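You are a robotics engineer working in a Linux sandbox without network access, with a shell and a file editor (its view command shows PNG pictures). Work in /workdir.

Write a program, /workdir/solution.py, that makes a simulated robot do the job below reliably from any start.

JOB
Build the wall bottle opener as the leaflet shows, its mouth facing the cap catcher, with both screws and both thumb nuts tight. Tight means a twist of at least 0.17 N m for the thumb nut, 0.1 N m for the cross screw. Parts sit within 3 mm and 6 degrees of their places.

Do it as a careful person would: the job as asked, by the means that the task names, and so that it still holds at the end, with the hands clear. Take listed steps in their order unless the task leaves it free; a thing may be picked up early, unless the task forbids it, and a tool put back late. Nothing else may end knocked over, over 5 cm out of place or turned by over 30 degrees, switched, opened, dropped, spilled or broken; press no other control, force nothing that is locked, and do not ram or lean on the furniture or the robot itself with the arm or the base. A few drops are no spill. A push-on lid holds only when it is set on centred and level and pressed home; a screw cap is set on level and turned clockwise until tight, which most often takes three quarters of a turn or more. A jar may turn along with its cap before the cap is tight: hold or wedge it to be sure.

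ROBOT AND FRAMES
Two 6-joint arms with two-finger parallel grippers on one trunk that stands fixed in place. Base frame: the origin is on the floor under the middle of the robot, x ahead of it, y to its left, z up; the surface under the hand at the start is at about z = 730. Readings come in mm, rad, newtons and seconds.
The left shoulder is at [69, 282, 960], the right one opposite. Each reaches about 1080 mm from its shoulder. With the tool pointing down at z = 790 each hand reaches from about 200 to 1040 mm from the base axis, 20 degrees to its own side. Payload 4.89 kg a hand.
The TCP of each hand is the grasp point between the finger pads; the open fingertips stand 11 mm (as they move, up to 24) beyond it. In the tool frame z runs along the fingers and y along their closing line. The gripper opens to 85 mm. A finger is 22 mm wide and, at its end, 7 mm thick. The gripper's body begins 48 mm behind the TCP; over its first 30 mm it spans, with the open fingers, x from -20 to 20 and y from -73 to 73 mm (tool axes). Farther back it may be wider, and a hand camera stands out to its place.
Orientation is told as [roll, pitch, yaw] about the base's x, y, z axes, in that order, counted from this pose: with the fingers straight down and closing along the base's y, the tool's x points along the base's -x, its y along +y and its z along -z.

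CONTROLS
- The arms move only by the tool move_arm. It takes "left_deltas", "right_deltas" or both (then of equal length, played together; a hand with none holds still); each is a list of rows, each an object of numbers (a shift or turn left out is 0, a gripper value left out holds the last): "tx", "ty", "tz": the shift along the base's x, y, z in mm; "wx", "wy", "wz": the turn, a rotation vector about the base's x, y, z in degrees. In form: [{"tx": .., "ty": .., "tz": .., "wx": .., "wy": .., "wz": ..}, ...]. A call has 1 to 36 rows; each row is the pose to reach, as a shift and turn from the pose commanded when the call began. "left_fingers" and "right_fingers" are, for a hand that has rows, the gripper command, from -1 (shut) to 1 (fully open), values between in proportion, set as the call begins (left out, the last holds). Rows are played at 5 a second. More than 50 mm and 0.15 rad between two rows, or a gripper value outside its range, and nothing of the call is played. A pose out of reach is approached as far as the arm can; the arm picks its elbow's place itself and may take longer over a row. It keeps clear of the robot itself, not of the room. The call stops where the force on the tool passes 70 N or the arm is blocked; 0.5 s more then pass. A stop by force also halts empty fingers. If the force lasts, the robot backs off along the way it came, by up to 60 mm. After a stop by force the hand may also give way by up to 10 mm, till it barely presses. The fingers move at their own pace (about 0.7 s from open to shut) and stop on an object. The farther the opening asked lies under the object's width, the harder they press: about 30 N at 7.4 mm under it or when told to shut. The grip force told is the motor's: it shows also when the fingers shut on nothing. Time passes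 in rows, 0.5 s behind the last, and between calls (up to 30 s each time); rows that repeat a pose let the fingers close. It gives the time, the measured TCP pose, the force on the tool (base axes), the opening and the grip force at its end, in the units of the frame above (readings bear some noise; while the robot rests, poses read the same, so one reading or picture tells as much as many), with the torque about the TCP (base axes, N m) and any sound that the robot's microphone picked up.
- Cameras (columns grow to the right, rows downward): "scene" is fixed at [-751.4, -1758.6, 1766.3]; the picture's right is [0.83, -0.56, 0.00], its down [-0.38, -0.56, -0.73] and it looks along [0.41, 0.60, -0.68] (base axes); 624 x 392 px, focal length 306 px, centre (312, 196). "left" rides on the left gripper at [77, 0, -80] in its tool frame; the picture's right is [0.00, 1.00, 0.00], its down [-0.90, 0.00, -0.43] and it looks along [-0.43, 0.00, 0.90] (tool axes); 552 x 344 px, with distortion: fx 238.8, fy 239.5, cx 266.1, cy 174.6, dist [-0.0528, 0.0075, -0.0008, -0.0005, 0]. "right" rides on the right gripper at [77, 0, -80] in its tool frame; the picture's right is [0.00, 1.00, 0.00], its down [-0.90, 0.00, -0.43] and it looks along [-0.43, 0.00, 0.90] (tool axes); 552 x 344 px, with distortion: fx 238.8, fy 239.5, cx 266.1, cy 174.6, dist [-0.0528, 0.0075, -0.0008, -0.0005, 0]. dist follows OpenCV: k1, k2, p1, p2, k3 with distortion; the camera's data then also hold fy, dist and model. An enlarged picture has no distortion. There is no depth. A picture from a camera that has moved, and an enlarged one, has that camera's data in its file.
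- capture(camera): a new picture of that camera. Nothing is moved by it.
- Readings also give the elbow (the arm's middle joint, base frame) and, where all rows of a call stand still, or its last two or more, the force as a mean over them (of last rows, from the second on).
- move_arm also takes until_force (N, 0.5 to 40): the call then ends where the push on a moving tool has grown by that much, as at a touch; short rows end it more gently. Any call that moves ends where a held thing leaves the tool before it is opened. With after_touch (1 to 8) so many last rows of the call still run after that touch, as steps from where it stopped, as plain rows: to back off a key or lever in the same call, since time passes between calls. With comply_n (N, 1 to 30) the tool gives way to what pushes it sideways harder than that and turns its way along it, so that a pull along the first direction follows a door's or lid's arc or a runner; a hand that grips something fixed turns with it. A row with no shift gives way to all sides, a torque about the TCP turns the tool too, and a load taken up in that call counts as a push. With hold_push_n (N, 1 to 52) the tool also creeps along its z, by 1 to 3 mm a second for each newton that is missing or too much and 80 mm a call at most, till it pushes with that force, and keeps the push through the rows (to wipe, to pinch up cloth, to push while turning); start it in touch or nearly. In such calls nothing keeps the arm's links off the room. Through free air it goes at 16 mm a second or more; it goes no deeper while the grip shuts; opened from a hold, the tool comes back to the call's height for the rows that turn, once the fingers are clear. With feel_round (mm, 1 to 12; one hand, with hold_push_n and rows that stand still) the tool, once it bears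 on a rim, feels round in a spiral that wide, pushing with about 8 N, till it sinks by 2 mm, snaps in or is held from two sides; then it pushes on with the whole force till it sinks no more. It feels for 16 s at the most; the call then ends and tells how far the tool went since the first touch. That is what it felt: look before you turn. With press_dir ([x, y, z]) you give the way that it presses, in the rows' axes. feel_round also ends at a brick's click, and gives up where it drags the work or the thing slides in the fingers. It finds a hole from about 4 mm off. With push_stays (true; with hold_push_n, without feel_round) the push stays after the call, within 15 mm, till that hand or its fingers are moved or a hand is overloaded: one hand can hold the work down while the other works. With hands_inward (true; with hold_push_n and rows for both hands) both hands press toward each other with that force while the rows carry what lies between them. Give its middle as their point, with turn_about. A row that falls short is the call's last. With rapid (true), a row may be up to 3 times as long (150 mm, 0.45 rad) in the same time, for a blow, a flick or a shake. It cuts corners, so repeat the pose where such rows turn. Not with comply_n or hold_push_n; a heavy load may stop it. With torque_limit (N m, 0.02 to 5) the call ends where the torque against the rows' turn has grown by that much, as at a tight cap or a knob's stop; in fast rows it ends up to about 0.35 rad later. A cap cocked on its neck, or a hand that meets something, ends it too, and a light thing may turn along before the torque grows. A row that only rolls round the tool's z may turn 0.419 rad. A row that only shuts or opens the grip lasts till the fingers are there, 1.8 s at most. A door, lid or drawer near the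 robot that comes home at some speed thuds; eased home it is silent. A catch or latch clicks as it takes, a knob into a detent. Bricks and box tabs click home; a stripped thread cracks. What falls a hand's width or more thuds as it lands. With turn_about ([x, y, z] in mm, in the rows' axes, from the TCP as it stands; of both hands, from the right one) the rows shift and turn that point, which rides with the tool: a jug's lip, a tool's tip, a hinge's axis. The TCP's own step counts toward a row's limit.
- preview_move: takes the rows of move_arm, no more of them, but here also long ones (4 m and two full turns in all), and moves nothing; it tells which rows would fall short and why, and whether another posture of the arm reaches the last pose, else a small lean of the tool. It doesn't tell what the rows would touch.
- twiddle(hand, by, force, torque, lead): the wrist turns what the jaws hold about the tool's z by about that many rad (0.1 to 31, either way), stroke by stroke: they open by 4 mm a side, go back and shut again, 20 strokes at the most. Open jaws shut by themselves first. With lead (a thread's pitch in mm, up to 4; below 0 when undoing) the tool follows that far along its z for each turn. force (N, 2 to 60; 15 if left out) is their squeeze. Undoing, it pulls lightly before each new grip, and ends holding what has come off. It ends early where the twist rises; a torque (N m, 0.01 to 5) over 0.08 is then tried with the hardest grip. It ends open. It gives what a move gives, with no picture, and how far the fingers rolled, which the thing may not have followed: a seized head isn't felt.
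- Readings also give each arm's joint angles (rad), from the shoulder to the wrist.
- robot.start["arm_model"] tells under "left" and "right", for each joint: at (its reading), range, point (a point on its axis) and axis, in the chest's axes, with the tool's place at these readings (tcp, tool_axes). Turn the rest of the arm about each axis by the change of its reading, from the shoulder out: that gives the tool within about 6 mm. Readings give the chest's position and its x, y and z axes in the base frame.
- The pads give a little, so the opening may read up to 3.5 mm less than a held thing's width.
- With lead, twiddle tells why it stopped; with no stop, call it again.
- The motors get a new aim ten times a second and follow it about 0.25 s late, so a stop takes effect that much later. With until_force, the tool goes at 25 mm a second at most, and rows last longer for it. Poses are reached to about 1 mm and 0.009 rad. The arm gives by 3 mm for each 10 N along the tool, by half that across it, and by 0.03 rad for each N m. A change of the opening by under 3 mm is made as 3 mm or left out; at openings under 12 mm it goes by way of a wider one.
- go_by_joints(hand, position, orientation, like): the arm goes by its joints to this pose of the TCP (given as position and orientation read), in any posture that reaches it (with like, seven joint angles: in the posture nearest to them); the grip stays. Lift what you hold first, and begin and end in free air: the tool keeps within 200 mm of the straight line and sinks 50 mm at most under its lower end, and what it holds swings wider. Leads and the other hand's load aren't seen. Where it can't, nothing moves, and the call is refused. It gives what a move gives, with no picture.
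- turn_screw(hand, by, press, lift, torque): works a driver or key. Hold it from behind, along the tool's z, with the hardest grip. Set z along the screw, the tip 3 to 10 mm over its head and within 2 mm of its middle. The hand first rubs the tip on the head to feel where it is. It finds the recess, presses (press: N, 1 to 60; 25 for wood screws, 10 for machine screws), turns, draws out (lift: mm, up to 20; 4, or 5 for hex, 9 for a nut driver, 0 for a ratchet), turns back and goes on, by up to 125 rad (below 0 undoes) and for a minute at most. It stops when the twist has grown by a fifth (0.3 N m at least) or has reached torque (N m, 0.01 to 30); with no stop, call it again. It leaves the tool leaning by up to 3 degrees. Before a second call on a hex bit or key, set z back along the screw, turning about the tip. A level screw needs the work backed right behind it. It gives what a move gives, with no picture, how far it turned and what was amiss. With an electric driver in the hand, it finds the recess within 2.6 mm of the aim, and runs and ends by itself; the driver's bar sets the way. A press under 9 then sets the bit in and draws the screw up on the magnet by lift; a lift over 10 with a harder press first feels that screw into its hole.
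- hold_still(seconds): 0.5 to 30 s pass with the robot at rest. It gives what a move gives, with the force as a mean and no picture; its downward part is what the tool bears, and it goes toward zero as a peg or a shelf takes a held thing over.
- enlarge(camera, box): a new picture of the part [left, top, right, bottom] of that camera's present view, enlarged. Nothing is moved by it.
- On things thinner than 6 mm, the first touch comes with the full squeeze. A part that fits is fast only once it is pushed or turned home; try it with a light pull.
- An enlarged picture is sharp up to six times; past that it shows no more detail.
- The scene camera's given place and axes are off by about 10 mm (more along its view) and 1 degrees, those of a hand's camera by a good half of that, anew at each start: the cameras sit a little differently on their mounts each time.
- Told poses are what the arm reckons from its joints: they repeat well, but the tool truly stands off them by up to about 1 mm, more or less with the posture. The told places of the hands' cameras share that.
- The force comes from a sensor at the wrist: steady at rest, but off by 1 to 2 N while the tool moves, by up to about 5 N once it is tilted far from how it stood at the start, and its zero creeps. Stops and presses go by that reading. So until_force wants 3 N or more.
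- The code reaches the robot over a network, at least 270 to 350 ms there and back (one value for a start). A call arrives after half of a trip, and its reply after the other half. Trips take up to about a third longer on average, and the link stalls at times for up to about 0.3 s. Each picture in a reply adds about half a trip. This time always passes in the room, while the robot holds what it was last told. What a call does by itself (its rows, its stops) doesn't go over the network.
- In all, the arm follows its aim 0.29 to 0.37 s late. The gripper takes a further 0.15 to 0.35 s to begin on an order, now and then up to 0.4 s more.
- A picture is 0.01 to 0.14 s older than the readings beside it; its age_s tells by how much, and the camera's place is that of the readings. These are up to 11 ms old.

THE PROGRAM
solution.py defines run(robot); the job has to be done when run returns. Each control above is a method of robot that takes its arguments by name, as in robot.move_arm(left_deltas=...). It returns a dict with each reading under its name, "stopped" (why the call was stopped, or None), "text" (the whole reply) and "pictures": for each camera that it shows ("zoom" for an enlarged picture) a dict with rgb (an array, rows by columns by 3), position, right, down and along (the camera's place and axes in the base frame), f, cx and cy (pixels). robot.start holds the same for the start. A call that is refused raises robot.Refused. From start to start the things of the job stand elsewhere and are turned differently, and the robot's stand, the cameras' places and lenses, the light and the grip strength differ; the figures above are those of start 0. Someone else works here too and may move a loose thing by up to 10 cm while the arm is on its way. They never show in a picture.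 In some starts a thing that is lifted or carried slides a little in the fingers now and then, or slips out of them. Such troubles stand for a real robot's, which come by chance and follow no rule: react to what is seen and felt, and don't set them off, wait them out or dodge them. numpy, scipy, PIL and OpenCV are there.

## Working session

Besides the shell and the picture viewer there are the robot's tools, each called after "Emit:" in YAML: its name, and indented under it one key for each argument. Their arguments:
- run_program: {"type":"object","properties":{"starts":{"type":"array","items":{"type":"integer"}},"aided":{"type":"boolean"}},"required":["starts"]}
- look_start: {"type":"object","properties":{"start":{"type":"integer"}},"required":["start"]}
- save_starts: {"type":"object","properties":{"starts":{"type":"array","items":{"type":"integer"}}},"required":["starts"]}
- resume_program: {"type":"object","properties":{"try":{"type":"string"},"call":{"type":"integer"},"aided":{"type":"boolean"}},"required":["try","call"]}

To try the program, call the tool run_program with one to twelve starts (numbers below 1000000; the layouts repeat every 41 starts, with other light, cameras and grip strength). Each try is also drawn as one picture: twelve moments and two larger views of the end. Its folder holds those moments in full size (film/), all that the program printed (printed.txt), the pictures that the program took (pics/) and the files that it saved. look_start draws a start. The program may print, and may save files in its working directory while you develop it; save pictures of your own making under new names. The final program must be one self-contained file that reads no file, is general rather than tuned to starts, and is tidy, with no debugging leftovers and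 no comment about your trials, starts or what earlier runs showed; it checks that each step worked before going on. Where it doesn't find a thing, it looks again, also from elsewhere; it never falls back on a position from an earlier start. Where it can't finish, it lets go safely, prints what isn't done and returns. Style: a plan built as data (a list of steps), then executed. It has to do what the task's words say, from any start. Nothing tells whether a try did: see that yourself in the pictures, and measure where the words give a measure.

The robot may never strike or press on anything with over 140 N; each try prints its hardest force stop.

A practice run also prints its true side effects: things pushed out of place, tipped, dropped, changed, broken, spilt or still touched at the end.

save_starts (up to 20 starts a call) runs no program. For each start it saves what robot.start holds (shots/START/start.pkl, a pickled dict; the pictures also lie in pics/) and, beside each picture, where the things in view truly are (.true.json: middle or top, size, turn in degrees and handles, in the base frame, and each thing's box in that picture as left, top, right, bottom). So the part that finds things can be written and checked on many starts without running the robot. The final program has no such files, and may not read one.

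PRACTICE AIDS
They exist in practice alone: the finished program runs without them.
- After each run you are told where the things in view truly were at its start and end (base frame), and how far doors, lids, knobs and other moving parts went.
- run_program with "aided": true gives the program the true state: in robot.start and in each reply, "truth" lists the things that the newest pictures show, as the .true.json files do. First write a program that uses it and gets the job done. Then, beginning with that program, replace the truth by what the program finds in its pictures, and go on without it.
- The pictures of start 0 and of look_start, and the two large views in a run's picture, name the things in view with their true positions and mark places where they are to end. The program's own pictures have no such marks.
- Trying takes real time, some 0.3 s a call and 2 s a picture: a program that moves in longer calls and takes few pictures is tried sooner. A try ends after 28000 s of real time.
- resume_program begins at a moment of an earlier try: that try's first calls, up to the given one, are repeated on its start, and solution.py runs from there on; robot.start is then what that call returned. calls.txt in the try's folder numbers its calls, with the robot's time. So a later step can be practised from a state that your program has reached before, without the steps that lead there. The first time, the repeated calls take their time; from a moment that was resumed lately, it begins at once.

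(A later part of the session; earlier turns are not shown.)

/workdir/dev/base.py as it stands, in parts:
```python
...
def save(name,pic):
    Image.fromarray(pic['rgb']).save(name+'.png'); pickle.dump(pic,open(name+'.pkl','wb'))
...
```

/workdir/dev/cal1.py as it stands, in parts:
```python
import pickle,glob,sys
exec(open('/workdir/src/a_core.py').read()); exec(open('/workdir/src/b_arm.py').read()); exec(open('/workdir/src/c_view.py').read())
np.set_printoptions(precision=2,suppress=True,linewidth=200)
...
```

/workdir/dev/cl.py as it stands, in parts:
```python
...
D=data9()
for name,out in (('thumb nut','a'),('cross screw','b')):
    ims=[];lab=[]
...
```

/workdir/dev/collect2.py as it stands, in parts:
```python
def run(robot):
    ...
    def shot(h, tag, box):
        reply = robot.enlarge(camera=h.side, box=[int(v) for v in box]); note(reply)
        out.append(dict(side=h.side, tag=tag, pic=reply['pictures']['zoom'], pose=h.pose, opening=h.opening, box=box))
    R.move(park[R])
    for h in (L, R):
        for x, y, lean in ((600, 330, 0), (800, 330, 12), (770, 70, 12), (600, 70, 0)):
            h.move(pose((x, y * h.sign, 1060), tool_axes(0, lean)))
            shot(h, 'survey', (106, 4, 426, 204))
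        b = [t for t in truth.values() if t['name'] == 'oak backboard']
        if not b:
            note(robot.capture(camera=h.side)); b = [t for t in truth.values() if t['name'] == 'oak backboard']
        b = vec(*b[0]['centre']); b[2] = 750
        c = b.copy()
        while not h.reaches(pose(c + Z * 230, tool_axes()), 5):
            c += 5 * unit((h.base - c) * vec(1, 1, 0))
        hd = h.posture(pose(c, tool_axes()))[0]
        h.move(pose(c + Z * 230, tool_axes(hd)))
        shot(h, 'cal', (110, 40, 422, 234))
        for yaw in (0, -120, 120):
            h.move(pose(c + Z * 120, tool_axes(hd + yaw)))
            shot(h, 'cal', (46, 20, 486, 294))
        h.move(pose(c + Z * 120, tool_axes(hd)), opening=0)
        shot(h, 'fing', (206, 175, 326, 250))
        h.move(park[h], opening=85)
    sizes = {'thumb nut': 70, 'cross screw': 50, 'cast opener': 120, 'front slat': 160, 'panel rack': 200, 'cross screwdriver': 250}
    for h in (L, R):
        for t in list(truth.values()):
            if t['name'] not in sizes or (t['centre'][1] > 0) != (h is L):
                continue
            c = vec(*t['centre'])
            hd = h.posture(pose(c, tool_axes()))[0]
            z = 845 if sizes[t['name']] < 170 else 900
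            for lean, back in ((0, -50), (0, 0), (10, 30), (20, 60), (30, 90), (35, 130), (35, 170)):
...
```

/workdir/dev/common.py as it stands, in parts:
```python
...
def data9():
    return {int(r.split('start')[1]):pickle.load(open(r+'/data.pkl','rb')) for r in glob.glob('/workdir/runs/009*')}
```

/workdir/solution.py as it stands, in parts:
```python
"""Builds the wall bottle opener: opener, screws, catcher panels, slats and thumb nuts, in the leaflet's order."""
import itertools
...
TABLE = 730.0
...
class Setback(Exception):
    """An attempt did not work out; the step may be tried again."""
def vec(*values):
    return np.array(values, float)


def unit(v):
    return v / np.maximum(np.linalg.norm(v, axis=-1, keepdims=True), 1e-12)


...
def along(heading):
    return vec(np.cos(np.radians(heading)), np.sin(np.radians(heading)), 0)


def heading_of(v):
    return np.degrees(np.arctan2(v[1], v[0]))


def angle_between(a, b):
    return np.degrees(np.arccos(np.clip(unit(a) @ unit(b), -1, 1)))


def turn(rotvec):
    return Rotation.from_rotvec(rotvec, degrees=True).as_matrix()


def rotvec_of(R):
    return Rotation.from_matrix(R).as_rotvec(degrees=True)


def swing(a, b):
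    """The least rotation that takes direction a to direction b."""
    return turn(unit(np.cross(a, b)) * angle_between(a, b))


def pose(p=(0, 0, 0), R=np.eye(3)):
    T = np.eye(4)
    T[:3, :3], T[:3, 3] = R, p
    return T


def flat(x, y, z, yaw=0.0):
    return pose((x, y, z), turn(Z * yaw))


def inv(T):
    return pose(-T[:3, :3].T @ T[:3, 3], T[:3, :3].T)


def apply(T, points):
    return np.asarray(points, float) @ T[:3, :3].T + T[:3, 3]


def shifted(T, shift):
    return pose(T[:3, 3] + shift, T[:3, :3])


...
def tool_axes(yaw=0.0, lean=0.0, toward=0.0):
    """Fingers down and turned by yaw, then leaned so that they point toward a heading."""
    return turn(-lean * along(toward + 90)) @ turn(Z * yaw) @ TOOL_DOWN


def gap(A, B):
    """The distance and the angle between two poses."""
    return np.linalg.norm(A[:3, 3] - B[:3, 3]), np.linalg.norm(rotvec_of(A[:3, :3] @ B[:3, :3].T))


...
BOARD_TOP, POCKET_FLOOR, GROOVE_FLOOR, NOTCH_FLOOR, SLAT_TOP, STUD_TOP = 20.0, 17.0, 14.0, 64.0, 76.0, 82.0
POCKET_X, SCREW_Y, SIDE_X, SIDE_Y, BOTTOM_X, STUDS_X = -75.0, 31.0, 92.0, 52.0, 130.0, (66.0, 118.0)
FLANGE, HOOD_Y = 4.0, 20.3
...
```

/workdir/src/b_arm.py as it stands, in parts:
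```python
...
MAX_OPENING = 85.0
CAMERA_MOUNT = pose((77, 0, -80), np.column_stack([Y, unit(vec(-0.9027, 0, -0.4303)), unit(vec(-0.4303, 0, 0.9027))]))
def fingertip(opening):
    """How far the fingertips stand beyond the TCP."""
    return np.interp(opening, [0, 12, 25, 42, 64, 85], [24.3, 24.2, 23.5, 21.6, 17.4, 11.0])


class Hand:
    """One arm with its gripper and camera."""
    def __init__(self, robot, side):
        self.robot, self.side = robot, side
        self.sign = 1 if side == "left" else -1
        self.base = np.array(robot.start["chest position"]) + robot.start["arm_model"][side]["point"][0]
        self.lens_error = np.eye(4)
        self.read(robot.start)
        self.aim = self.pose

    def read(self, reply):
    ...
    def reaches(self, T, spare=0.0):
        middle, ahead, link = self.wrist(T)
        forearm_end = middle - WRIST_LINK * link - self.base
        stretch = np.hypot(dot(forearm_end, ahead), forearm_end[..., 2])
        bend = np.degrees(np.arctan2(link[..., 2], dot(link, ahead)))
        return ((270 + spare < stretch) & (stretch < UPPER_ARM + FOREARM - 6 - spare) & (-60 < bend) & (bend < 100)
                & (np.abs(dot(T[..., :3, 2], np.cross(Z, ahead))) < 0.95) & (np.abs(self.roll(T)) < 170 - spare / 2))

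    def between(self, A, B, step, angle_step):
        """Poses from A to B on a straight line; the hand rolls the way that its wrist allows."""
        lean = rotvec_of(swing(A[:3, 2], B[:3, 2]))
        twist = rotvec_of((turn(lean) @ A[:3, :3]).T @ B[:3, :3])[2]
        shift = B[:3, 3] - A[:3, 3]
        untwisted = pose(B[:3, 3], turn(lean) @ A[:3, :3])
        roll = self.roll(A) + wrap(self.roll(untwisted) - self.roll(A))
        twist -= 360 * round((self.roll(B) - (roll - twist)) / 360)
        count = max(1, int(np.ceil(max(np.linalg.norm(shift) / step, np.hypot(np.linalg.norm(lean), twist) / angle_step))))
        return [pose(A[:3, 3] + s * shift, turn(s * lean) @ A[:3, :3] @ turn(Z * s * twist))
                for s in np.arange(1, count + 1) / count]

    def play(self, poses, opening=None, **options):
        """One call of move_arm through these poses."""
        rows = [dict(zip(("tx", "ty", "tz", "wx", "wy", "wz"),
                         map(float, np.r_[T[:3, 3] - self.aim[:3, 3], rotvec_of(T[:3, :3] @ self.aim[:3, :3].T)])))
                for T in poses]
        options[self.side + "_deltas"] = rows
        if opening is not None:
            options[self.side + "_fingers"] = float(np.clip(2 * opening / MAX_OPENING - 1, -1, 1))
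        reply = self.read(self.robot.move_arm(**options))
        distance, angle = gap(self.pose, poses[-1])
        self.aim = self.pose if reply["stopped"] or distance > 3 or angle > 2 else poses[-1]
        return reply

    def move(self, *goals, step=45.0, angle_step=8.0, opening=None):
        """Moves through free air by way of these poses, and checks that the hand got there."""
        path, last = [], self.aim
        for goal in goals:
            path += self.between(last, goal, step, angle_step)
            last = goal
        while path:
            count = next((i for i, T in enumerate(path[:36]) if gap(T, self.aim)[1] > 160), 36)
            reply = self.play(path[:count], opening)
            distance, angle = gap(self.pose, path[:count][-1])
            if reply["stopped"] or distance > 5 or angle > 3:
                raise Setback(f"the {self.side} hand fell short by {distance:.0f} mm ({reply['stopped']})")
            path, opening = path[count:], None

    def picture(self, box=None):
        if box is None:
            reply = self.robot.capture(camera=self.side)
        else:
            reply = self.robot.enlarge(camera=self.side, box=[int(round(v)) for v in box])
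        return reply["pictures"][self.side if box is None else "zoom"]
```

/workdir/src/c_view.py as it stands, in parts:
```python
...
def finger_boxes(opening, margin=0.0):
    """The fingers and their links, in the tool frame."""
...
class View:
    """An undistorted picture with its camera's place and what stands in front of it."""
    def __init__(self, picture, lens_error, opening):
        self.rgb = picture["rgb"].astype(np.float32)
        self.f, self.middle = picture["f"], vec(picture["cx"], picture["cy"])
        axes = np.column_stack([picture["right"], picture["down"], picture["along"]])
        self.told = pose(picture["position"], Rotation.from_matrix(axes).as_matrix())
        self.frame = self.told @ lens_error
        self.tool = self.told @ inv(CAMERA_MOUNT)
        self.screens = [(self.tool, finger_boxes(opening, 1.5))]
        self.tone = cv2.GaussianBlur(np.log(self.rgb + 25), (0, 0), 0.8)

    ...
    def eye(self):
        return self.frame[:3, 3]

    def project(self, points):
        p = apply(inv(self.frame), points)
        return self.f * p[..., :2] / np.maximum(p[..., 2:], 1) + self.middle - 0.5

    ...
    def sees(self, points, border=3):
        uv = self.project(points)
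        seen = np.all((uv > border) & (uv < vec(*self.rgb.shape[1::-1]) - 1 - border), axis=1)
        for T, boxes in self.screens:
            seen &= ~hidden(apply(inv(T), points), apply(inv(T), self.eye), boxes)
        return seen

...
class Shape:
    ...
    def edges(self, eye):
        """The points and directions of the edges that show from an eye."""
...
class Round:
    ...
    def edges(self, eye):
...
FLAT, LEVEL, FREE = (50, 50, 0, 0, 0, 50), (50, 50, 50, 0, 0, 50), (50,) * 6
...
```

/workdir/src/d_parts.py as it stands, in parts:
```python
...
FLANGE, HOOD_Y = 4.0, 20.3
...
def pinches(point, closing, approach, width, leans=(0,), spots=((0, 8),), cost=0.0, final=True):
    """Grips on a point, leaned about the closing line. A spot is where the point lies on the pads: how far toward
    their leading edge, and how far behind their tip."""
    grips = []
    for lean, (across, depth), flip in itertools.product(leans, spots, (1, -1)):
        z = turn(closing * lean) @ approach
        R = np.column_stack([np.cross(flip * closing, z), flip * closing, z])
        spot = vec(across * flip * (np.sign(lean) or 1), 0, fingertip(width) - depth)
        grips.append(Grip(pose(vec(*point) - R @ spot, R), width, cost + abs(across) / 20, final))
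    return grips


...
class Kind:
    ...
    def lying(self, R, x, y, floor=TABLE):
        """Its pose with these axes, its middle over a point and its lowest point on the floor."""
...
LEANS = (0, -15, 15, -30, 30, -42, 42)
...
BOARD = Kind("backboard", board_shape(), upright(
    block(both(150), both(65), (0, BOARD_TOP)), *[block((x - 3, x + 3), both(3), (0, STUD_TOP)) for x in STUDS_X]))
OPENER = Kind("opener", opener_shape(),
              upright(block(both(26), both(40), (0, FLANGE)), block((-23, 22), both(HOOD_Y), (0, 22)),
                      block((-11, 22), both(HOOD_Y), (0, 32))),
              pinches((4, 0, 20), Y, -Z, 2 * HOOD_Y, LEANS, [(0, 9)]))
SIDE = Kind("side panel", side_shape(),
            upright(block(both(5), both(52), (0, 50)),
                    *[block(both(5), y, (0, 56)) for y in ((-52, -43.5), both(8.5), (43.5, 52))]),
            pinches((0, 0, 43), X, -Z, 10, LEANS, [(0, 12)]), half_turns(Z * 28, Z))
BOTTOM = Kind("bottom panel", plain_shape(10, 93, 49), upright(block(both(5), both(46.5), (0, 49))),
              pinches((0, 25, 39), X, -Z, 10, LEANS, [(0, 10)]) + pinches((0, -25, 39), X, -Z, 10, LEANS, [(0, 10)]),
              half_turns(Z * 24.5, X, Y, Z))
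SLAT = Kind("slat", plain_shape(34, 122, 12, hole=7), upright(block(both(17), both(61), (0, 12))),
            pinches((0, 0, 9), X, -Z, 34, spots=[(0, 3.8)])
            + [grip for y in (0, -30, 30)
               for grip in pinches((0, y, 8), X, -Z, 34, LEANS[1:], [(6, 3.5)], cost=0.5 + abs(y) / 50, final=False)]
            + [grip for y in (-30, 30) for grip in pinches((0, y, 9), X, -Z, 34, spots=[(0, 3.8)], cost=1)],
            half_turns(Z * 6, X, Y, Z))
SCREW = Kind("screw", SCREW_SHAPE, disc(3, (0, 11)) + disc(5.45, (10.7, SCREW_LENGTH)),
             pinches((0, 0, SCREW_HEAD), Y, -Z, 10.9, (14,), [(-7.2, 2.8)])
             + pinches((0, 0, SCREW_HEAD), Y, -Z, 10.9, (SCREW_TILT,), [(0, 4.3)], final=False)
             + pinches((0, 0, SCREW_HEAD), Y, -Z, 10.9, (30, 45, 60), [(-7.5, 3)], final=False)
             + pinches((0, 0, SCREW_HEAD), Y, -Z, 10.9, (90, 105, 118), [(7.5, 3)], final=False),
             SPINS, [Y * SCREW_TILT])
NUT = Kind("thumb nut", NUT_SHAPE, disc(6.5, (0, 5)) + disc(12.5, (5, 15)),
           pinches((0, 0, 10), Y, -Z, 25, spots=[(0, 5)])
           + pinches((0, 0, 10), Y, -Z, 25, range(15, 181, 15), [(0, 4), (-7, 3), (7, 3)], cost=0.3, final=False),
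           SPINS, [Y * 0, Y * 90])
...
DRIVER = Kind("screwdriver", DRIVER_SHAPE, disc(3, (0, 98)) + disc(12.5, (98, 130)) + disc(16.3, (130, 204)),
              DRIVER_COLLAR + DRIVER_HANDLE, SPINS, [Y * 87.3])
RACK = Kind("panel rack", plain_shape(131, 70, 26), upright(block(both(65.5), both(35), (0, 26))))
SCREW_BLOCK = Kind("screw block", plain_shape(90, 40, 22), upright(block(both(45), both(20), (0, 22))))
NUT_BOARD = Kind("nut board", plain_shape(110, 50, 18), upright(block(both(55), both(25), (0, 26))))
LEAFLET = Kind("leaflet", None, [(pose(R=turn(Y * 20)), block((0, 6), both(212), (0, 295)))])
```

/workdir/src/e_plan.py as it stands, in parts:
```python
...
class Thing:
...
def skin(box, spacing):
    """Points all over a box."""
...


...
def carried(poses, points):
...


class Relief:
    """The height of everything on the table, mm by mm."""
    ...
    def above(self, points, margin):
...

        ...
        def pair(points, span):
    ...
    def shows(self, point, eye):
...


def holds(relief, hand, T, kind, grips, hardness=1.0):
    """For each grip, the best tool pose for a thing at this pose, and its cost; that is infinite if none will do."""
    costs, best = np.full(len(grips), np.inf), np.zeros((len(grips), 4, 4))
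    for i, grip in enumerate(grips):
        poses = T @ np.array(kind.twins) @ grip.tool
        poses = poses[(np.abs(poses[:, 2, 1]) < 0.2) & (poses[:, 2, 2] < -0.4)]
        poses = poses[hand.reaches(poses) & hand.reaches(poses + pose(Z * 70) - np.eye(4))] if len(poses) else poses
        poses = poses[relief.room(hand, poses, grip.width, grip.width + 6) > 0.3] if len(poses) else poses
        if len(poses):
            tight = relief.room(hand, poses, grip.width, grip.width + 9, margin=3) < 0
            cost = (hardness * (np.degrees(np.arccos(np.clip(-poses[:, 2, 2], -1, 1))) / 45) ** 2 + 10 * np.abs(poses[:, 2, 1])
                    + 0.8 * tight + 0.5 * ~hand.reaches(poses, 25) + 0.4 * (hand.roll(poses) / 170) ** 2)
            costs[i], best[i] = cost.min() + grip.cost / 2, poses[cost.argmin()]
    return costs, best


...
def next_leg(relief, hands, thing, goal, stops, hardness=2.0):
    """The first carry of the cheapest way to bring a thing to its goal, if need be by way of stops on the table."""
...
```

```bash
cd /workdir && python3 - <<'E'
s=open('src/b_arm.py').read()
s=s[:s.index("    def move(self")]+'''    def follow(self, path, opening=None):
        """Follows poses through free air, and checks that the hand got there."""
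        while path:
            count = next((i for i, T in enumerate(path[:36]) if gap(T, self.aim)[1] > 160), 36)
            reply = self.play(path[:count], opening)
            distance, angle = gap(self.pose, path[:count][-1])
            if reply["stopped"] or distance > 5 or angle > 3:
                raise Setback(f"the {self.side} hand fell short by {distance:.0f} mm ({reply['stopped']})")
            path, opening = path[count:], None

    def move(self, goal, opening=None, step=25.0):
        self.follow(self.between(self.aim, goal, step), opening)

    def settle(self, goal, tries=3, enough=0.4):
        """Moves to a pose close by, and aims off by what the hand misses it sideways."""
        self.move(goal)
        for _ in range(tries):
            miss = (goal[:3, 3] - self.pose[:3, 3]) * vec(1, 1, 0)
            if np.linalg.norm(miss) < enough:
                break
            self.play([shifted(self.aim, 0.8 * miss)])

    def feel(self, shift, force=4.0, step=4.0):
        """Moves by a shift or till it touches something, and tells whether it did."""
        return bool(self.play(self.between(self.aim, shifted(self.aim, shift), step), until_force=force)["stopped"])

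    def fingers(self, opening):
        self.play([self.aim], opening)

    def use(self, skill, **arguments):
        reply = self.read(getattr(self.robot, skill)(hand=self.side, **arguments))
        self.aim = self.pose
        return reply

    def look(self, point=None, span=None):
        """An enlarged picture that shows a span of mm round a point, or all that the fingers leave free."""
        box = vec(106, 4, 426, 204)
        if point is not None:
            lens = self.robot.start["pictures"][self.side]
            size = vec(*lens["rgb"].shape[1::-1])
            p = apply(inv(self.pose @ CAMERA_MOUNT @ self.lens_error), point)
            half = size * np.clip(span * lens["f"] / p[2] / size[1], 1 / 6, 1) / 2
            middle = np.clip(lens["f"] * p[:2] / p[2] + (lens["cx"], lens["cy"]), half, size - half)
            box = np.r_[middle - half, middle + half]
        reply = self.robot.enlarge(camera=self.side, box=[int(v) for v in box])
        DEV.picture(self, reply)  # DEV
        return View(reply["pictures"]["zoom"], self.lens_error, self.opening)
'''
s=s.replace("def between(self, A, B, step, angle_step):","def between(self, A, B, step=45.0, angle_step=8.0):")
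s=s.replace('''        self.lens_error = np.eye(4)
''','''        self.lens_error = np.eye(4)
        self.load = None
''')
s=s.replace('''        reply = self.read(self.robot.move_arm(**options))
''','''        reply = self.read(self.robot.move_arm(**options))
        DEV.call(self, options, reply)  # DEV
''')
open('src/b_arm.py','w').write(s)
s=open('src/c_view.py').read()
s=s.replace('''        self.screens = [(self.tool, finger_boxes(opening, 1.5))]
''','''        self.fingers = (self.tool, finger_boxes(opening, 1.0))
        self.screens = []
''').replace("for T, boxes in self.screens:","for T, boxes in [self.fingers] + self.screens:")
open('src/c_view.py','w').write(s)
E
cat > src/g_bench.py <<'E'


# ---------------------------------------------------------------------------------------------------------------------
# The bench: where things are, and how the hands look at them, take them and put them down
# ---------------------------------------------------------------------------------------------------------------------


@dataclass
class Load:
    thing: Thing
    grip: Grip
    held: np.ndarray


def level(T):
    """The same pose of a turned thing, spun about its axis till its y is level."""
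    axis = T[:3, 2]
    y = unit(np.cross(Z, axis)) if abs(axis[2]) < 0.999 else unit(np.cross(axis, X))
    return pose(T[:3, 3], np.column_stack([np.cross(y, axis), y, axis]))


def nearest_twin(kind, T, goal):
    """The pose that is the same as the goal for this kind and takes the least turn from a pose."""
    if kind.turned:
        return pose(goal[:3, 3], swing(T[:3, 2], goal[:3, 2]) @ T[:3, :3])
    return min((goal @ twin for twin in kind.twins), key=lambda twin: gap(twin, T)[1])


class Bench:
    def __init__(self, robot):
        self.robot = robot
        self.hands = [Hand(robot, "left"), Hand(robot, "right")]
        self.things = []

    def all(self, kind):
        return [thing for thing in self.things if thing.kind is kind]

    @property
    def board(self):
        return self.all(BOARD)[0]

    def other(self, hand):
        return self.hands[hand is self.hands[0]]

    def update(self):
        """What is fitted goes with the board, and what is held with its hand."""
        for thing in self.things:
            if thing.place is not None:
                thing.pose = self.board.pose @ thing.place
        for hand in self.hands:
            if hand.load:
                hand.load.thing.pose = hand.pose @ hand.load.held

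    def relief(self, *without):
        self.update()
        without += tuple(hand.load.thing for hand in self.hands if hand.load)
        return Relief([thing for thing in self.things if thing not in without])

    # Moving about

    def lift_for(self, hand, poses, relief, opening):
        """How much higher than each pose the hand and its load have to be to pass over everything."""
        poses = np.array(poses)
        spans = sorted((hand.opening, hand.opening if opening is None else opening))
        room = relief.room(hand, poses, *spans, margin=8) - 12
        lowest = poses[:, 2, 3] + 24 * poses[:, 2, 2] - 11
        if hand.load:
            kind = hand.load.thing.kind
            points = carried(poses @ hand.load.held, np.concatenate([apply(T, skin(box, 9)) for T, box in kind.bulk]))
            room = np.minimum(room, relief.above(points, 8) - 12)
            lowest = np.minimum(lowest, points[..., 2].min(1))
        return -np.minimum(room, lowest - TABLE - 36)

    def travel(self, hand, goal, opening=None):
        """Goes up, across and down to a pose, no higher than is needed, while the other hand waits aside."""
        if gap(self.other(hand).aim, self.rest_pose(self.other(hand)))[0] > 10 and not self.other(hand).load:
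            self.park(self.other(hand))
        self.cross(hand, goal, opening)

    def rest_pose(self, hand):
        return pose((450, 470 * hand.sign, 1000), tool_axes())

    def park(self, hand):
        self.cross(hand, self.rest_pose(hand))

    def cross(self, hand, goal, opening=None):
        relief, start = self.relief(), hand.aim
        middle = (start[:3, 3] + goal[:3, 3]) / 2
        toward_base = unit((hand.base - middle) * vec(1, 1, 0))
        detours = [middle + toward_base * distance + Z * 40 for distance in (0, 100, 200, -100)]
        for via in [[]] + [[pose(p, tool_axes(hand.heading(p)))] for p in detours]:
            stages = [start] + via + [goal]
            line = [start] + [T for a, b in zip(stages, stages[1:]) for T in hand.between(a, b, 8, 4)]
            heights = np.array([T[2, 3] for T in line])
            lift = self.lift_for(hand, line, relief, opening)
            floor = (heights + lift)[lift > 0].max(initial=0)
            stages = [shifted(T, Z * max(0, floor - T[2, 3])) for T in stages]
            across = [T for a, b in zip(stages, stages[1:]) for T in hand.between(a, b)]
            if hand.reaches(np.array(across), -3).all():
                break
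        else:
            raise Setback(f"the {hand.side} hand has no way there")
        rise = hand.between(start, stages[0], 20) + stages[:1] if gap(start, stages[0])[0] > 1 else []
        sink = stages[-1:] * 2 + hand.between(stages[-1], goal, 20) if gap(goal, stages[-1])[0] > 1 else []
        if rise and opening is not None:
            hand.follow(rise)
            rise = []
        hand.follow(rise + across + sink, opening)

    # Looking

    def fit(self, thing, views, slack, reaches=(5, 3, 2, 1, 0.7), start=None, about=None, lens_slack=(0,) * 6):
        """Fits a thing to pictures, leaving out what other things hide. The slack counts about the base's axes through
        the thing's middle, unless a frame is given."""
        self.update()
        start = thing.pose if start is None else start
        middle = apply(start, thing.kind.middle)
        near = [other for other in self.things if other is not thing and other.kind is not LEAFLET
                and np.linalg.norm(other.middle - middle) < other.kind.radius + thing.kind.radius + 80]
        for view in views:
            view.screens = [(other.pose @ T, [box]) for other in near for T, box in other.kind.bulk]
        about = pose(middle) if about is None else about
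        result = fit(views, thing.kind.shape, start, slack, reaches, about, lens_slack)
        DEV.fit(thing, views, start, result)  # DEV
        return result

    def vantages(self, hand, point, span, relief):
        """Tool poses from which the camera sees a point, the best first."""
        heading, found = hand.heading(point), []
        for yaw, lean, offset, extra in itertools.product(range(-135, 136, 45), (0, 15, 30, 42), (25, -20), (0, 45, 100)):
            R = tool_axes(heading + yaw, lean, heading)
            T = pose(point - R @ vec(offset, 0, 60 + 0.35 * span + extra), R)
            found.append((lean / 20 + abs(yaw) / 150 + extra / 40 + (offset < 0) / 2, T))
        poses = np.array([T for _, T in sorted(found, key=lambda pair: pair[0])])
        poses = poses[hand.reaches(poses, 5)]
        poses = poses[relief.room(hand, poses, 85, 85, margin=8) > 12] if len(poses) else poses
        return [T for T in poses if relief.shows(point, apply(T, CAMERA_MOUNT[:3, 3]))]

    def survey_spot(self, point, span, hand=None, without=()):
        """Two close pictures of a place, from two sides, and the hand that took them."""
        relief = self.relief(*without)
        free = [hand] if hand else [h for h in self.hands if not h.load]
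        for hand in sorted(free, key=lambda h: np.linalg.norm(point - h.base)):
            poses = self.vantages(hand, point, span, relief)
            sights = [apply(T, CAMERA_MOUNT[:3, 3]) - point for T in poses]
            if len(poses) > 1:
                second = next((T for T, s in zip(poses, sights) if angle_between(s, sights[0]) > 24), poses[-1])
                views = []
                for T in (second, poses[0]):
                    self.travel(hand, T, MAX_OPENING)
                    views.append(hand.look(point, span))
                return views, hand
        raise Setback("there is no place to look from")

    def inspect(self, thing, hand=None):
        """Looks closely at a loose thing and finds just how it lies."""
        span = 2 * thing.kind.radius + 40
        views, hand = self.survey_spot(thing.middle, span, hand, [thing])
        thing.pose = DEV.recognise(self, thing, views)  # DEV

    def calibrate(self, hand):
        """Finds how the camera sits on its hand, from pictures of the board from several sides."""
        middle = self.board.middle * vec(1, 1, 0) + Z * (TABLE + 150)
        while not hand.reaches(pose(middle + Z * 90, tool_axes(hand.heading(middle))), 10):
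            middle += 10 * unit((hand.base - middle) * vec(1, 1, 0))
        heading, views = hand.heading(middle), []
        for lift, yaw, lean in ((90, 0, 0), (0, -110, 0), (0, 0, 22), (0, 110, 0)):
            T = pose(middle + Z * lift - 2 * lean * along(heading), tool_axes(heading + yaw, lean, heading))
            self.travel(hand, T, MAX_OPENING)
            views.append(hand.look(apply(self.board.pose, Z * BOARD_TOP), 270))
        result = self.fit(self.board, views, LEVEL, (10, 8, 6, 4, 3, 2, 2, 1.5, 1, 0.7, 0.7), lens_slack=(6, 6, 6, .7, .7, .7))
        if result.support < 0.5:
            raise Setback("the board is not where it was seen")
        hand.lens_error = inv(views[0].told) @ views[0].frame
        self.board.pose = shifted(result.pose, Z * (TABLE - result.pose[2, 3]))
        DEV.log("lens", hand.side, hand.lens_error[:3, 3], rotvec_of(hand.lens_error[:3, :3]), result.pose[:3, 3])  # DEV

    # Taking and putting down

    def free_spots(self, kind, count=3):
        """Places on the table that both hands reach and that have the most room round them."""
        taken = (self.relief(*self.all(kind)[:0]).heights > TABLE).astype(np.uint8)
        room = cv2.distanceTransform(1 - taken, cv2.DIST_L2, 3)
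        spots = [vec(x, y) for x in range(500, 801, 20) for y in range(-380, 381, 20)]
        spots.sort(key=lambda p: -min(room[tuple((p - MAP_CORNER).astype(int))], 150) + 0.1 * np.linalg.norm(p - (600, 0)))
        chosen = []
        for p in spots:
            if room[tuple((p - MAP_CORNER).astype(int))] > kind.radius + 15 and all(np.linalg.norm(p - q) > 130 for q in chosen):
                chosen.append(p)
        return chosen[:count]

    def stops(self, kind):
        return [kind.lying(turn(Z * heading) @ turn(rest), *spot) for spot in self.free_spots(kind) for rest in kind.rests
                for heading in (range(0, 360, 45) if rest.any() or not kind.turned else [0])]

    def take(self, hand, thing, grip, tool):
        """Picks a thing up with the tool at this pose, after a last look at it from just above."""
        kind, relief = thing.kind, self.relief(thing)
        tool_on_thing = inv(thing.pose) @ tool
        lift = max(self.lift_for(hand, [tool], self.relief(), MAX_OPENING)[0], 25)
        self.travel(hand, shifted(tool, Z * lift), MAX_OPENING)
        seen = self.fit(thing, [hand.look(thing.middle, 2 * kind.radius + 16)], (3, 3, 0.2, 0, 0, 5), (4, 2.5, 1.5, 1, 0.6))
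        if seen.support < 0.3 or np.linalg.norm(apply(seen.pose, kind.middle) - thing.middle) > 5:
            raise Setback(f"the {kind.name} is not where it was seen")
        thing.pose, tool = seen.pose, seen.pose @ tool_on_thing
        opening = next((grip.width + spare for spare in (14, 10)
                        if relief.room(hand, tool[None], grip.width, grip.width + spare, margin=3)[0] > 0), grip.width + 6)
        hand.follow([shifted(tool, Z * lift)] * 4, opening)
        hand.settle(shifted(tool, Z * (lift - 10)), tries=1, enough=0.7)
        if hand.feel(Z * (tool[2, 3] - hand.pose[2, 3]), force=5, step=5):
            if hand.pose[2, 3] > tool[2, 3] + 3:
                raise Setback(f"the fingers met something above the {kind.name}")
            hand.move(shifted(hand.aim, Z * 1.0))
        self.grasp(hand, thing, grip)
        hand.move(shifted(hand.aim, Z * 25), step=10)
        self.check_load(hand)

    def grasp(self, hand, thing, grip):
        """Shuts the fingers, which centre the thing between them."""
        hand.fingers(0)
        DEV.log("grasp", thing.kind.name, hand.side, "opening", hand.opening, "of", grip.width, "force", hand.force)  # DEV
        if abs(hand.opening + 1 - grip.width) > 3.2:
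            hand.fingers(min(max(grip.width, hand.opening) + 8, MAX_OPENING))
            raise Setback(f"the fingers missed the {thing.kind.name}")
        held = inv(hand.pose) @ thing.pose
        ideal = min((inv(twin @ grip.tool) for twin in thing.kind.twins), key=lambda T: gap(T, held)[1])
        pinched = apply(inv(ideal), vec(0, 0, fingertip(grip.width) - 6))
        R = swing(held[:3, :3] @ ideal[1, :3], Y) @ held[:3, :3]
        hand.load = Load(thing, grip, pose(apply(held, pinched) * vec(1, 0, 1) - R @ pinched, R))
        thing.place = None

    def check_load(self, hand, view=None):
        """Makes sure that the hand still has its load, and finds how it sits in the fingers."""
        load = hand.load
        kind = load.thing.kind
        if hand.opening < load.grip.width - 4.5:
            hand.load = None
            raise Setback(f"the {kind.name} slipped out of the fingers")
        self.update()
        view = view or hand.look(load.thing.middle, 2 * kind.radius + 10)
        pads = hand.pose @ pose(Z * (fingertip(load.grip.width) - 6))
        seen = self.fit(load.thing, [view], (1, 0.3, 1, 0.7, 2, 0.7), (2.5, 1.5, 1, 0.6, 0.5), about=pads)
        load.held = inv(hand.pose) @ seen.pose
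        self.update()

    def let_go(self, hand, spare=8.0):
        load, hand.load = hand.load, None
        load.thing.pose = hand.pose @ load.held
        hand.fingers(load.grip.width + spare)
        hand.move(shifted(hand.aim, Z * 35), step=12)

    def lay(self, hand, T):
        """Puts the load down on the table at this pose."""
        tool = T @ inv(hand.load.held)
        self.travel(hand, shifted(tool, Z * 12))
        hand.feel(-Z * 16, force=3.5, step=3)
        self.let_go(hand)

    def fetch(self, thing, place):
        """Takes a thing up in a grip in which it can be fitted, laying it down on the way if need be."""
        for _ in range(4):
            self.inspect(thing)
            goal = self.board.pose @ place
            leg = next_leg(self.relief(thing), [h for h in self.hands if not h.load], thing, goal, self.stops(thing.kind))
            DEV.leg(thing, leg)  # DEV
            self.take(leg.hand, thing, leg.grip, leg.start)
            end = nearest_twin(thing.kind, leg.end @ leg.hand.load.held, leg.pose)
            if leg.last:
                return leg.hand, inv(self.board.pose) @ end
            self.lay(leg.hand, end)
        raise Setback(f"the {thing.kind.name} would not come into a good grip")
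E
cat > src/h_jobs.py <<'E'


# ---------------------------------------------------------------------------------------------------------------------
# The jobs
# ---------------------------------------------------------------------------------------------------------------------


def insert(bench, hand, place, entry, travel, force=5.0):
    """Brings the load over its place on the board and lowers it. Entry is how high over its place it can first meet
    something, and it has to sink by the travel from there."""
    load, board = hand.load, bench.board
    hover = Z * (entry + 4)
    bench.travel(hand, shifted(board.pose @ place @ inv(load.held), hover + Z * 6))
    seen = bench.fit(board, [hand.look(apply(board.pose, place[:3, 3]), 200)], (5, 5, 0.5, 0, 0, 3))
    if seen.support < 0.4:
        raise Setback("the board is not where it was seen")
    board.pose = seen.pose
    bench.check_load(hand)
    tool = board.pose @ place @ inv(load.held)
    for offset in [vec(0, 0, 0)] + [1.0 * along(a) for a in range(0, 360, 90)] + [1.5 * along(a) for a in range(45, 360, 90)]:
        hand.settle(shifted(tool, hover + offset))
        miss = hand.pose[:3, 3] - tool[:3, 3]
        hand.feel(-Z * (entry + 7), force, step=3 if entry < 20 else 5)
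        height = hand.pose[2, 3] - tool[2, 3]
        DEV.log("insert", load.thing.kind.name, "offset", offset, "miss", miss, "height", height, "force", hand.force)  # DEV
        if height < entry - travel:
            return
        hand.move(shifted(hand.aim, Z * 4))
    raise Setback(f"the {load.thing.kind.name} would not go in")


def press(hand, force):
    reply = hand.play([hand.aim] * 5, hold_push_n=force, press_dir=[0, 0, -1])
    DEV.log("press", reply["text"][-260:])  # DEV


def fit_part(bench, kind, place, entry):
    thing = min((t for t in bench.all(kind) if t.place is None), key=lambda t: t.middle[0])
    hand, place = bench.fetch(thing, place)
    insert(bench, hand, place, entry, entry - 1.5)
    press(hand, 15)
    bench.let_go(hand, 6.5)
    thing.place = place
    DEV.check(bench, hand, thing)  # DEV


def set_screw(bench, y):
    thing = min((t for t in bench.all(SCREW) if t.place is None), key=lambda t: t.middle[0])
    hand, place = bench.fetch(thing, flat(POCKET_X, y, POCKET_FLOOR - 0.5))
    insert(bench, hand, place, FLANGE + 0.5, 2.0, 4.0)
    bench.let_go(hand, 7)
    thing.place = place
    DEV.check(bench, hand, thing)  # DEV


def fit_nut(bench, x):
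    thing = min((t for t in bench.all(NUT) if t.place is None), key=lambda t: t.middle[0])
    hand, place = bench.fetch(thing, flat(x, 0, STUD_TOP - 1))
    insert(bench, hand, place, 1, -1.5, 4.0)
    hand.load = None
    for _ in range(4):
        reply = hand.use("twiddle", by=20, lead=1.0, torque=0.22)
        DEV.log("twiddle", hand.pose[2, 3] - TABLE, reply["stopped"], reply["text"][-300:])  # DEV
        if reply["stopped"]:
            break
    hand.move(shifted(hand.aim, Z * 35), step=12)
    thing.place = flat(x, 0, SLAT_TOP)
    DEV.check(bench, hand, thing)  # DEV
E
cat > dev/devtools.py <<'E'


class Dev:
    """Development only."""
    def __init__(self):
        np.set_printoptions(precision=2, suppress=True, linewidth=250)
        self.truth, self.n, self.t, self.calls, self.lines = {}, 0, 0, 0, open('log.txt', 'w')
        self.keep = True

    def log(self, *a):
        print(f'[{self.t:.0f}s]', *[round(float(v), 2) if isinstance(v, (float, np.floating)) else v for v in a], file=self.lines, flush=True)

    def call(self, hand, options, reply):
        self.t = reply['time']
        if reply['stopped'] and 'until_force' not in options or reply.get('sound') or reply.get('sounds'):
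            self.log('  call', hand.side, {k: v for k, v in options.items() if 'deltas' not in k}, reply['stopped'], reply.get('sound'), reply.get('sounds'))

    def picture(self, hand, reply):
        self.note(reply)
        self.n += 1
        import pickle
        p = dict(reply['pictures']['zoom']); p['rgb'] = cv2.imencode('.png', p['rgb'])[1]
        pickle.dump(dict(pic=p, lens=hand.lens_error, opening=hand.opening, side=hand.side, pose=hand.pose, truth=reply.get('truth')), open(f'v{self.n:03d}.pkl', 'wb'))

    def note(self, reply):
        for t in reply.get('truth', []):
            for k in [k for k in self.truth if k[0] == t['name'] and np.linalg.norm(np.subtract(k[1], t['centre'])) < 8]:
                del self.truth[k]
            self.truth[t['name'], tuple(t['centre'])] = t

    def fit(self, thing, views, start, result):
        if not self.keep:
            return
        m = thing.kind.middle
        self.log(f'  fit v{self.n:03d}', thing.kind.name, 'support', result.support, result.count, 'at', apply(result.pose, m), 'moved', apply(result.pose, m) - apply(start, m), rotvec_of(result.pose[:3, :3] @ start[:3, :3].T))
        view = views[-1]
        im = np.ascontiguousarray(view.rgb.astype(np.uint8))
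        p, _ = thing.kind.shape.edges(apply(inv(result.pose), view.eye)); p = apply(result.pose, p)
        if len(p):
            for u in view.project(p[view.sees(p)]):
                cv2.circle(im, tuple(np.round(u * 16).astype(int)), 9, (0, 255, 255), -1, cv2.LINE_AA, 4)
        cv2.imwrite(f'f{self.n:03d}_{thing.kind.name.split()[0]}.jpg', im[..., ::-1])

    def leg(self, thing, leg):
        self.log('leg', thing.kind.name, leg.hand.side, 'grip', thing.kind.grips.index(leg.grip), 'last' if leg.last else 'stop at %s' % leg.pose[:3, 3], 'lean', angle_between(leg.start[:3, 2], -Z), angle_between(leg.end[:3, 2], -Z))

    def check(self, bench, hand, thing):
        bench.update()
        hand.fingers(85)
        v = hand.look(thing.middle, 2 * thing.kind.radius + 30)
        bench.fit(thing, [v], (3, 3, 3, 3, 3, 3), (3, 2, 1, .7))

    def recognise(self, bench, thing, views):
        starts = [thing.pose]
        if thing.kind is SCREW:
            starts += [pose(thing.middle, turn(Z * a)) @ pose(-thing.middle) @ thing.pose for a in range(45, 360, 45)]
        self.keep = False
        best = max((bench.fit(thing, views, (5, 5, 3, 5, 5, 30), (5, 3, 2, 1, .7), start=T) for T in starts), key=lambda f: f.support)
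        self.keep = True
        T = bench.fit(thing, views, (5, 5, 3, 5, 5, 30), (2, 1, .7, .5), start=best.pose).pose
        kind = thing.kind
        T = level(T) if kind.turned else T
        rest = turn(Z * (heading_of(T[:3, 1]) - 90)) @ turn(kind.rests[0])
        return kind.lying(rest, *apply(T, kind.middle)[:2], 738 if kind in (SIDE, BOTTOM) else TABLE)

    def things(self):
        names = {'oak backboard': BOARD, 'cast opener': OPENER, 'notched catcher side': SIDE, 'catcher bottom': BOTTOM, 'front slat': SLAT, 'cross screw': SCREW,
                 'thumb nut': NUT, 'cross screwdriver': DRIVER, 'panel rack': RACK, 'screw block': SCREW_BLOCK, 'nut board': NUT_BOARD}
        out = []
        for t in self.truth.values():
            c, k = vec(*t['centre']), names.get(t['name'])
            if t['name'] == 'wall opener leaflet':
                out.append(Thing(LEAFLET, flat(c[0] - 96.5, c[1], TABLE)))
            elif k:
                R = turn(Z * (t['yaw'] + 180 * (k in (SCREW, DRIVER)))) @ turn(k.rests[0])
                out.append(Thing(k, k.lying(R, c[0], c[1], 738 if k in (SIDE, BOTTOM) else TABLE)))
        return out


DEV = Dev()
E
cat > dev/exp2.py <<'E'


def run(robot):
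    b = Bench(robot)
    DEV.note(robot.start)
    L, R = b.hands
    L.move(pose((760, 150, 1060), tool_axes(0, 12)), step=45); L.look()
    b.things = DEV.things()
    for h in (R, L):
        b.calibrate(h)
    b.things = DEV.things()
    try:
        fit_part(b, OPENER, flat(POCKET_X, 0, POCKET_FLOOR), 3)
        for y in (-SCREW_Y, SCREW_Y):
            set_screw(b, y)
        for y in (-SIDE_Y, SIDE_Y):
            fit_part(b, SIDE, flat(SIDE_X, y, GROOVE_FLOOR, 90), 6)
        fit_part(b, BOTTOM, flat(BOTTOM_X, 0, GROOVE_FLOOR), 56)
        for x in STUDS_X:
            fit_part(b, SLAT, flat(x, 0, NOTCH_FLOOR), 18)
        for x in STUDS_X:
            fit_nut(b, x)
    except Setback as e:
        DEV.log('SETBACK', e)
E
cat > dev/build.sh <<'E'
#!/bin/bash
cd /workdir; cat src/*.py dev/devtools.py "$@" > solution.py; python3 -m py_compile solution.py
E
cat > /tmp/v.py <<'E'
exec(open('/workdir/dev/common.py').read()); os.chdir('/tmp'); exec(open('/workdir/dev/devtools.py').read()); os.chdir('/workdir')
class Rb: pass
for k,d in sorted(data9().items()):
    r=Rb(); r.start=pickle.load(open(f'shots/{k}/start.pkl','rb'))
    b=Bench(r); DEV.truth={}; DEV.note(dict(truth=d['truth'])); b.things=DEV.things()
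    out=[]; t0=time.time()
    for kind,place in [(OPENER,flat(POCKET_X,0,17)),(SCREW,flat(-75,-31,16.5)),(SCREW,flat(-75,31,16.5)),(SIDE,flat(92,-52,14,90)),(SIDE,flat(92,52,14,90)),(BOTTOM,flat(130,0,14)),(SLAT,flat(66,0,64)),(SLAT,flat(118,0,64)),(NUT,flat(66,0,81)),(NUT,flat(118,0,81))]:
        th=min((t for t in b.all(kind) if t.place is None),key=lambda t:t.middle[0])
        try:
            leg=next_leg(b.relief(th),b.hands,th,b.board.pose@place,b.stops(kind))
            out.append(f"{kind.name[:3]}:{leg.hand.side[0]}{'' if leg.last else '*'}{angle_between(leg.start[:3,2],-Z):.0f}")
        except Setback as e: out.append(f'{kind.name[:3]}:FAIL')
        th.place=place
    print(k,*out,f'{time.time()-t0:.1f}s')
E
python3 /tmp/v.py
```

```text
2 ope:r0 scr:FAIL scr:FAIL sid:r0 sid:r0 bot:r0 sla:r0 sla:FAIL thu:l*15 thu:FAIL 8.5s
9 ope:l0 scr:FAIL scr:FAIL sid:r0 sid:r0 bot:r0 sla:r0 sla:r*0 thu:r0 thu:r0 5.1s
14 ope:r0 scr:FAIL scr:FAIL sid:r0 sid:r0 bot:r0 sla:r0 sla:FAIL thu:l*15 thu:r*30 9.2s
17 ope:FAIL scr:FAIL scr:FAIL sid:r0 sid:r0 bot:r0 sla:r0 sla:FAIL thu:r0 thu:r0 4.6s
18 ope:l0 scr:FAIL scr:FAIL sid:r0 sid:r0 bot:r0 sla:r0 sla:FAIL thu:r0 thu:r0 3.9s
20 ope:r0 scr:FAIL scr:FAIL sid:r15 sid:r0 bot:r0 sla:r0 sla:FAIL thu:l*15 thu:l*15 9.6s
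26 ope:l0 scr:FAIL scr:FAIL sid:r0 sid:r0 bot:r0 sla:r0 sla:FAIL thu:l0 thu:r0 4.1s
28 ope:l0 scr:FAIL scr:FAIL sid:l0 sid:l0 bot:l0 sla:r*0 sla:FAIL thu:l0 thu:l0 5.2s
33 ope:l0 scr:FAIL scr:FAIL sid:r0 sid:r0 bot:r0 sla:r0 sla:FAIL thu:l0 thu:r*15 6.4s
34 ope:l0 scr:FAIL scr:FAIL sid:r0 sid:r0 bot:r0 sla:r0 sla:FAIL thu:r0 thu:r0 4.1s
37 ope:r0 scr:FAIL scr:FAIL sid:l0 sid:l0 bot:r0 sla:r0 sla:r0 thu:r0 thu:l*30 7.3s
38 ope:l0 scr:FAIL scr:FAIL sid:l0 sid:r0 bot:r15 sla:r0 sla:FAIL thu:r0 thu:r*30 7.1s
```

```bash
cd /workdir && python3 - <<'E'
s=open('src/d_parts.py').read()
s=s.replace("spot = vec(across * flip","spot = vec(-across * flip")
s=s.replace("spots=[(0, 3.8)]","spots=[(0, 3.5)]")
s=s.replace('''              pinches((4, 0, 20), Y, -Z, 2 * HOOD_Y, LEANS, [(0, 9)]))''','''              pinches((4, 0, 20), Y, -Z, 2 * HOOD_Y, LEANS, [(0, 9)])
              + pinches((0, 0, 3), X, -Z, 52, LEANS[1:], [(8.5, 1)], cost=2, final=False))''')
open('src/d_parts.py','w').write(s)
s=open('src/e_plan.py').read()
s=s.replace("< 0.2) &","< 0.27) &")
open('src/e_plan.py','w').write(s)
E
cat > dev/planall.py <<'E'
exec(open('/workdir/dev/common.py').read()); os.chdir('/tmp'); exec(open('/workdir/dev/devtools.py').read()); os.chdir('/workdir')
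import json
class Rb: pass
TR=pickle.load(open('dev/truth9.pkl','rb')) if os.path.exists('dev/truth9.pkl') else {k:d['truth'] for k,d in data9().items()}
pickle.dump(TR,open('dev/truth9.pkl','wb'))
def bench_of(k):
    r=Rb(); r.start=pickle.load(open(f'shots/{k}/start.pkl','rb'))
    b=Bench(r); DEV.truth={}
    for f in glob.glob(f'shots/{k}/pics/*.true.json'):
        tr=json.load(open(f)); DEV.note(dict(truth=tr if isinstance(tr,list) else tr['things']))
    DEV.note(dict(truth=TR.get(k,[]))); b.things=DEV.things()
    return b
if __name__=='__main__':
  for k in (map(int,sys.argv[1:]) if sys.argv[1:] else range(41)):
    b=bench_of(k)
    out=[]; t0=time.time()
    for kind,place in [(OPENER,flat(POCKET_X,0,17)),(SCREW,flat(-75,-31,16.5)),(SCREW,flat(-75,31,16.5)),(SIDE,flat(92,-52,14,90)),(SIDE,flat(92,52,14,90)),(BOTTOM,flat(130,0,14)),(SLAT,flat(66,0,64)),(SLAT,flat(118,0,64)),(NUT,flat(66,0,81)),(NUT,flat(118,0,81))]:
        th=min((t for t in b.all(kind) if t.place is None),key=lambda t:t.middle[0],default=None)
        if th is None: out.append('?'+kind.name[:3]); continue
        try:
            leg=next_leg(b.relief(th),b.hands,th,b.board.pose@place,b.stops(kind))
            a=angle_between(leg.start[:3,2],-Z)
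            if a>1 or not leg.last: out.append(f"{kind.name[:3]}:{leg.hand.side[0]}{'' if leg.last else '*'}{a:.0f}")
        except Setback as e: out.append(f'{kind.name[:3]}:FAIL{np.round(th.middle[:2])}{heading_of(th.pose[:3,1]):.0f}')
        th.place=place
    print(k,*out)
E
python3 dev/planall.py
```

```text
0 scr:l*0 scr:l*0 thu:l*15
1 scr:l*0 scr:l*0
2 scr:l*0 scr:r*0 thu:l*15 thu:FAIL[986. -33.]-65
3 scr:l60 scr:l*0 thu:l*0
4 scr:l*0 scr:l*0
5 scr:l60 scr:l*0
6 scr:l*0 scr:l*0
7 scr:l*0 scr:l60 bot:r15
8 scr:l*0 scr:r*0
9 scr:l*0 scr:r*0
10 scr:l*0 scr:l*0 bot:l15
11 scr:l60 ?scr bot:r15
12 scr:l60 scr:r*0
13 scr:l60 scr:l*0
14 scr:l*0 scr:l*31 thu:l*15 thu:r*30
15 scr:l*0 ?scr bot:r15 sla:r*15 thu:r*15
16 scr:r60 ?scr
17 ope:l*30 scr:l*0 scr:FAIL[ 893. -227.]-136
18 scr:l*0 scr:FAIL[988.  65.]178
19 scr:l60 scr:l*0
20 scr:l*0 scr:FAIL[ 952. -223.]146 sid:r15 thu:l*15 thu:l*15
21 scr:l*0 scr:FAIL[848. 150.]132 thu:r*15
22 scr:l*0 scr:l*15
23 scr:FAIL[851. -63.]-164 scr:l*0
24 scr:l*0 scr:r60
25 scr:FAIL[835.  57.]33 scr:FAIL[847.  -3.]-141
26 scr:l*0 scr:l*0 sla:FAIL[1080. -166.]-106
27 ?scr ?scr
28 scr:l*0 scr:FAIL[910. -57.]5 sla:r*0 sla:r*0
29 scr:r*0 ?scr sla:r*30 thu:r*30
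30 scr:l*0 scr:l*0 sla:l*30
31 scr:l*0 scr:l*0 thu:r*15
32 scr:l*0 ?scr
33 scr:l60 scr:l*15 thu:r*15
34 scr:r*0 scr:l*0
35 scr:r*0 scr:l*0
36 scr:l*0 scr:l*0
37 scr:FAIL[740. 171.]-104 scr:r*0 thu:l*30
38 scr:l*0 scr:l*15 bot:r15 thu:r*30
39 scr:r*0 scr:r*0 sid:r15
40 scr:r*0 ?scr thu:l*15
```

```bash
cd /workdir && dev/build.sh dev/exp2.py && cat > dev/ov.py <<'E'
import sys,glob
from PIL import Image,ImageDraw
# usage: ov.py rundir cols scale n1 n2 ... (fit overlays / raw views)
run=sorted(glob.glob('/workdir/runs/'+sys.argv[1]))[-1]; cols=int(sys.argv[2]); sc=float(sys.argv[3]); ims=[]
for a in sys.argv[4:]:
    raw=a.endswith('r'); a=a.rstrip('r')
    for n in (range(int(a.split('-')[0]),int(a.split('-')[1])+1) if '-' in a else [int(a)]):
        fs=[] if raw else sorted(glob.glob(f'{run}/f{n:03d}_*.jpg'))
        if fs: ims+=[(f.split('/')[-1][:-4],Image.open(f)) for f in fs]
        else:
            import pickle,cv2
            ims.append((f'v{n}',Image.fromarray(cv2.imdecode(pickle.load(open(f'{run}/v{n:03d}.pkl','rb'))['pic']['rgb'],1))))
w,h=int(552*sc),int(347*sc); out=Image.new('RGB',(w*cols,h*((len(ims)+cols-1)//cols)))
for k,(l,i) in enumerate(ims):
    i=i.resize((w,h),Image.LANCZOS); ImageDraw.Draw(i).text((3,3),l,fill=(255,255,0)); out.paste(i,(k%cols*w,k//cols*h))
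out.save('/workdir/pics/a.png')
E
```

```text
(no output)
```

Emit:
run_program:
  starts: [0]
  aided: true

```text
start 0: the program ran to its end; ended at 152 s after 85 calls; force stops 0; side effects: wall casting is still touched; picture: runs/012_start0/film.png
truly, at the start (base frame, mm): oak backboard middle [744.0, 70.0, 771.0], turned -90.0 degrees; notched catcher side middle [615.0, -180.0, 766.0], turned -75.0 degrees; notched catcher side middle [627.0, -227.0, 766.0], turned -75.0 degrees; catcher bottom middle [640.0, -273.0, 762.0], turned -75.0 degrees; front slat middle [779.0, -195.0, 736.0], turned -35.0 degrees; front slat middle [849.0, -324.0, 736.0], turned -69.0 degrees; cast opener middle [544.0, 289.0, 746.0], turned 145.0 degrees; thumb nut middle [907.0, -14.0, 737.0], turned 29.0 degrees; thumb nut middle [616.0, 22.0, 737.0], turned 97.0 degrees; cross screw middle [864.0, 9.0, 734.0], turned 88.0 degrees; cross screw middle [758.0, 319.0, 734.0], turned 104.0 degrees; panel rack middle [627.0, -227.0, 743.0], turned -75.0 degrees; cross screwdriver middle [827.0, 419.0, 745.0], turned -20.0 degrees; opener blank middle [718.0, 558.0, 741.0], turned 0.0 degrees; screw block middle [913.0, 180.0, 741.0], turned -90.0 degrees; backing square middle [663.0, 640.0, 736.0], turned -90.0 degrees
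truly, at the end (base frame, mm): oak backboard middle [744.0, 70.0, 771.0], turned -90.0 degrees; notched catcher side middle [615.0, -180.0, 766.0], turned -75.0 degrees; notched catcher side middle [627.0, -227.0, 766.0], turned -75.0 degrees; catcher bottom middle [640.0, -273.0, 762.0], turned -75.0 degrees; front slat middle [779.0, -195.0, 736.0], turned -35.0 degrees; front slat middle [849.0, -324.0, 736.0], turned -69.0 degrees; cast opener middle [746.0, 145.0, 771.0], turned -90.0 degrees; thumb nut middle [907.0, -14.0, 737.0], turned 29.0 degrees; thumb nut middle [616.0, 22.0, 737.0], turned 97.0 degrees; cross screw middle [864.0, 9.0, 734.0], turned 88.0 degrees; cross screw middle [758.0, 319.0, 734.0], turned 104.0 degrees; screw block middle [913.0, 180.0, 741.0], turned -90.0 degrees; nut board middle [916.0, 58.0, 743.0], turned -86.0 degrees; cross screwdriver middle [827.0, 419.0, 745.0], turned -20.0 degrees; wall opener leaflet middle [1072.0, 55.0, 863.0], turned -92.0 degrees; backing square middle [663.0, 640.0, 736.0], turned -90.0 degrees
```

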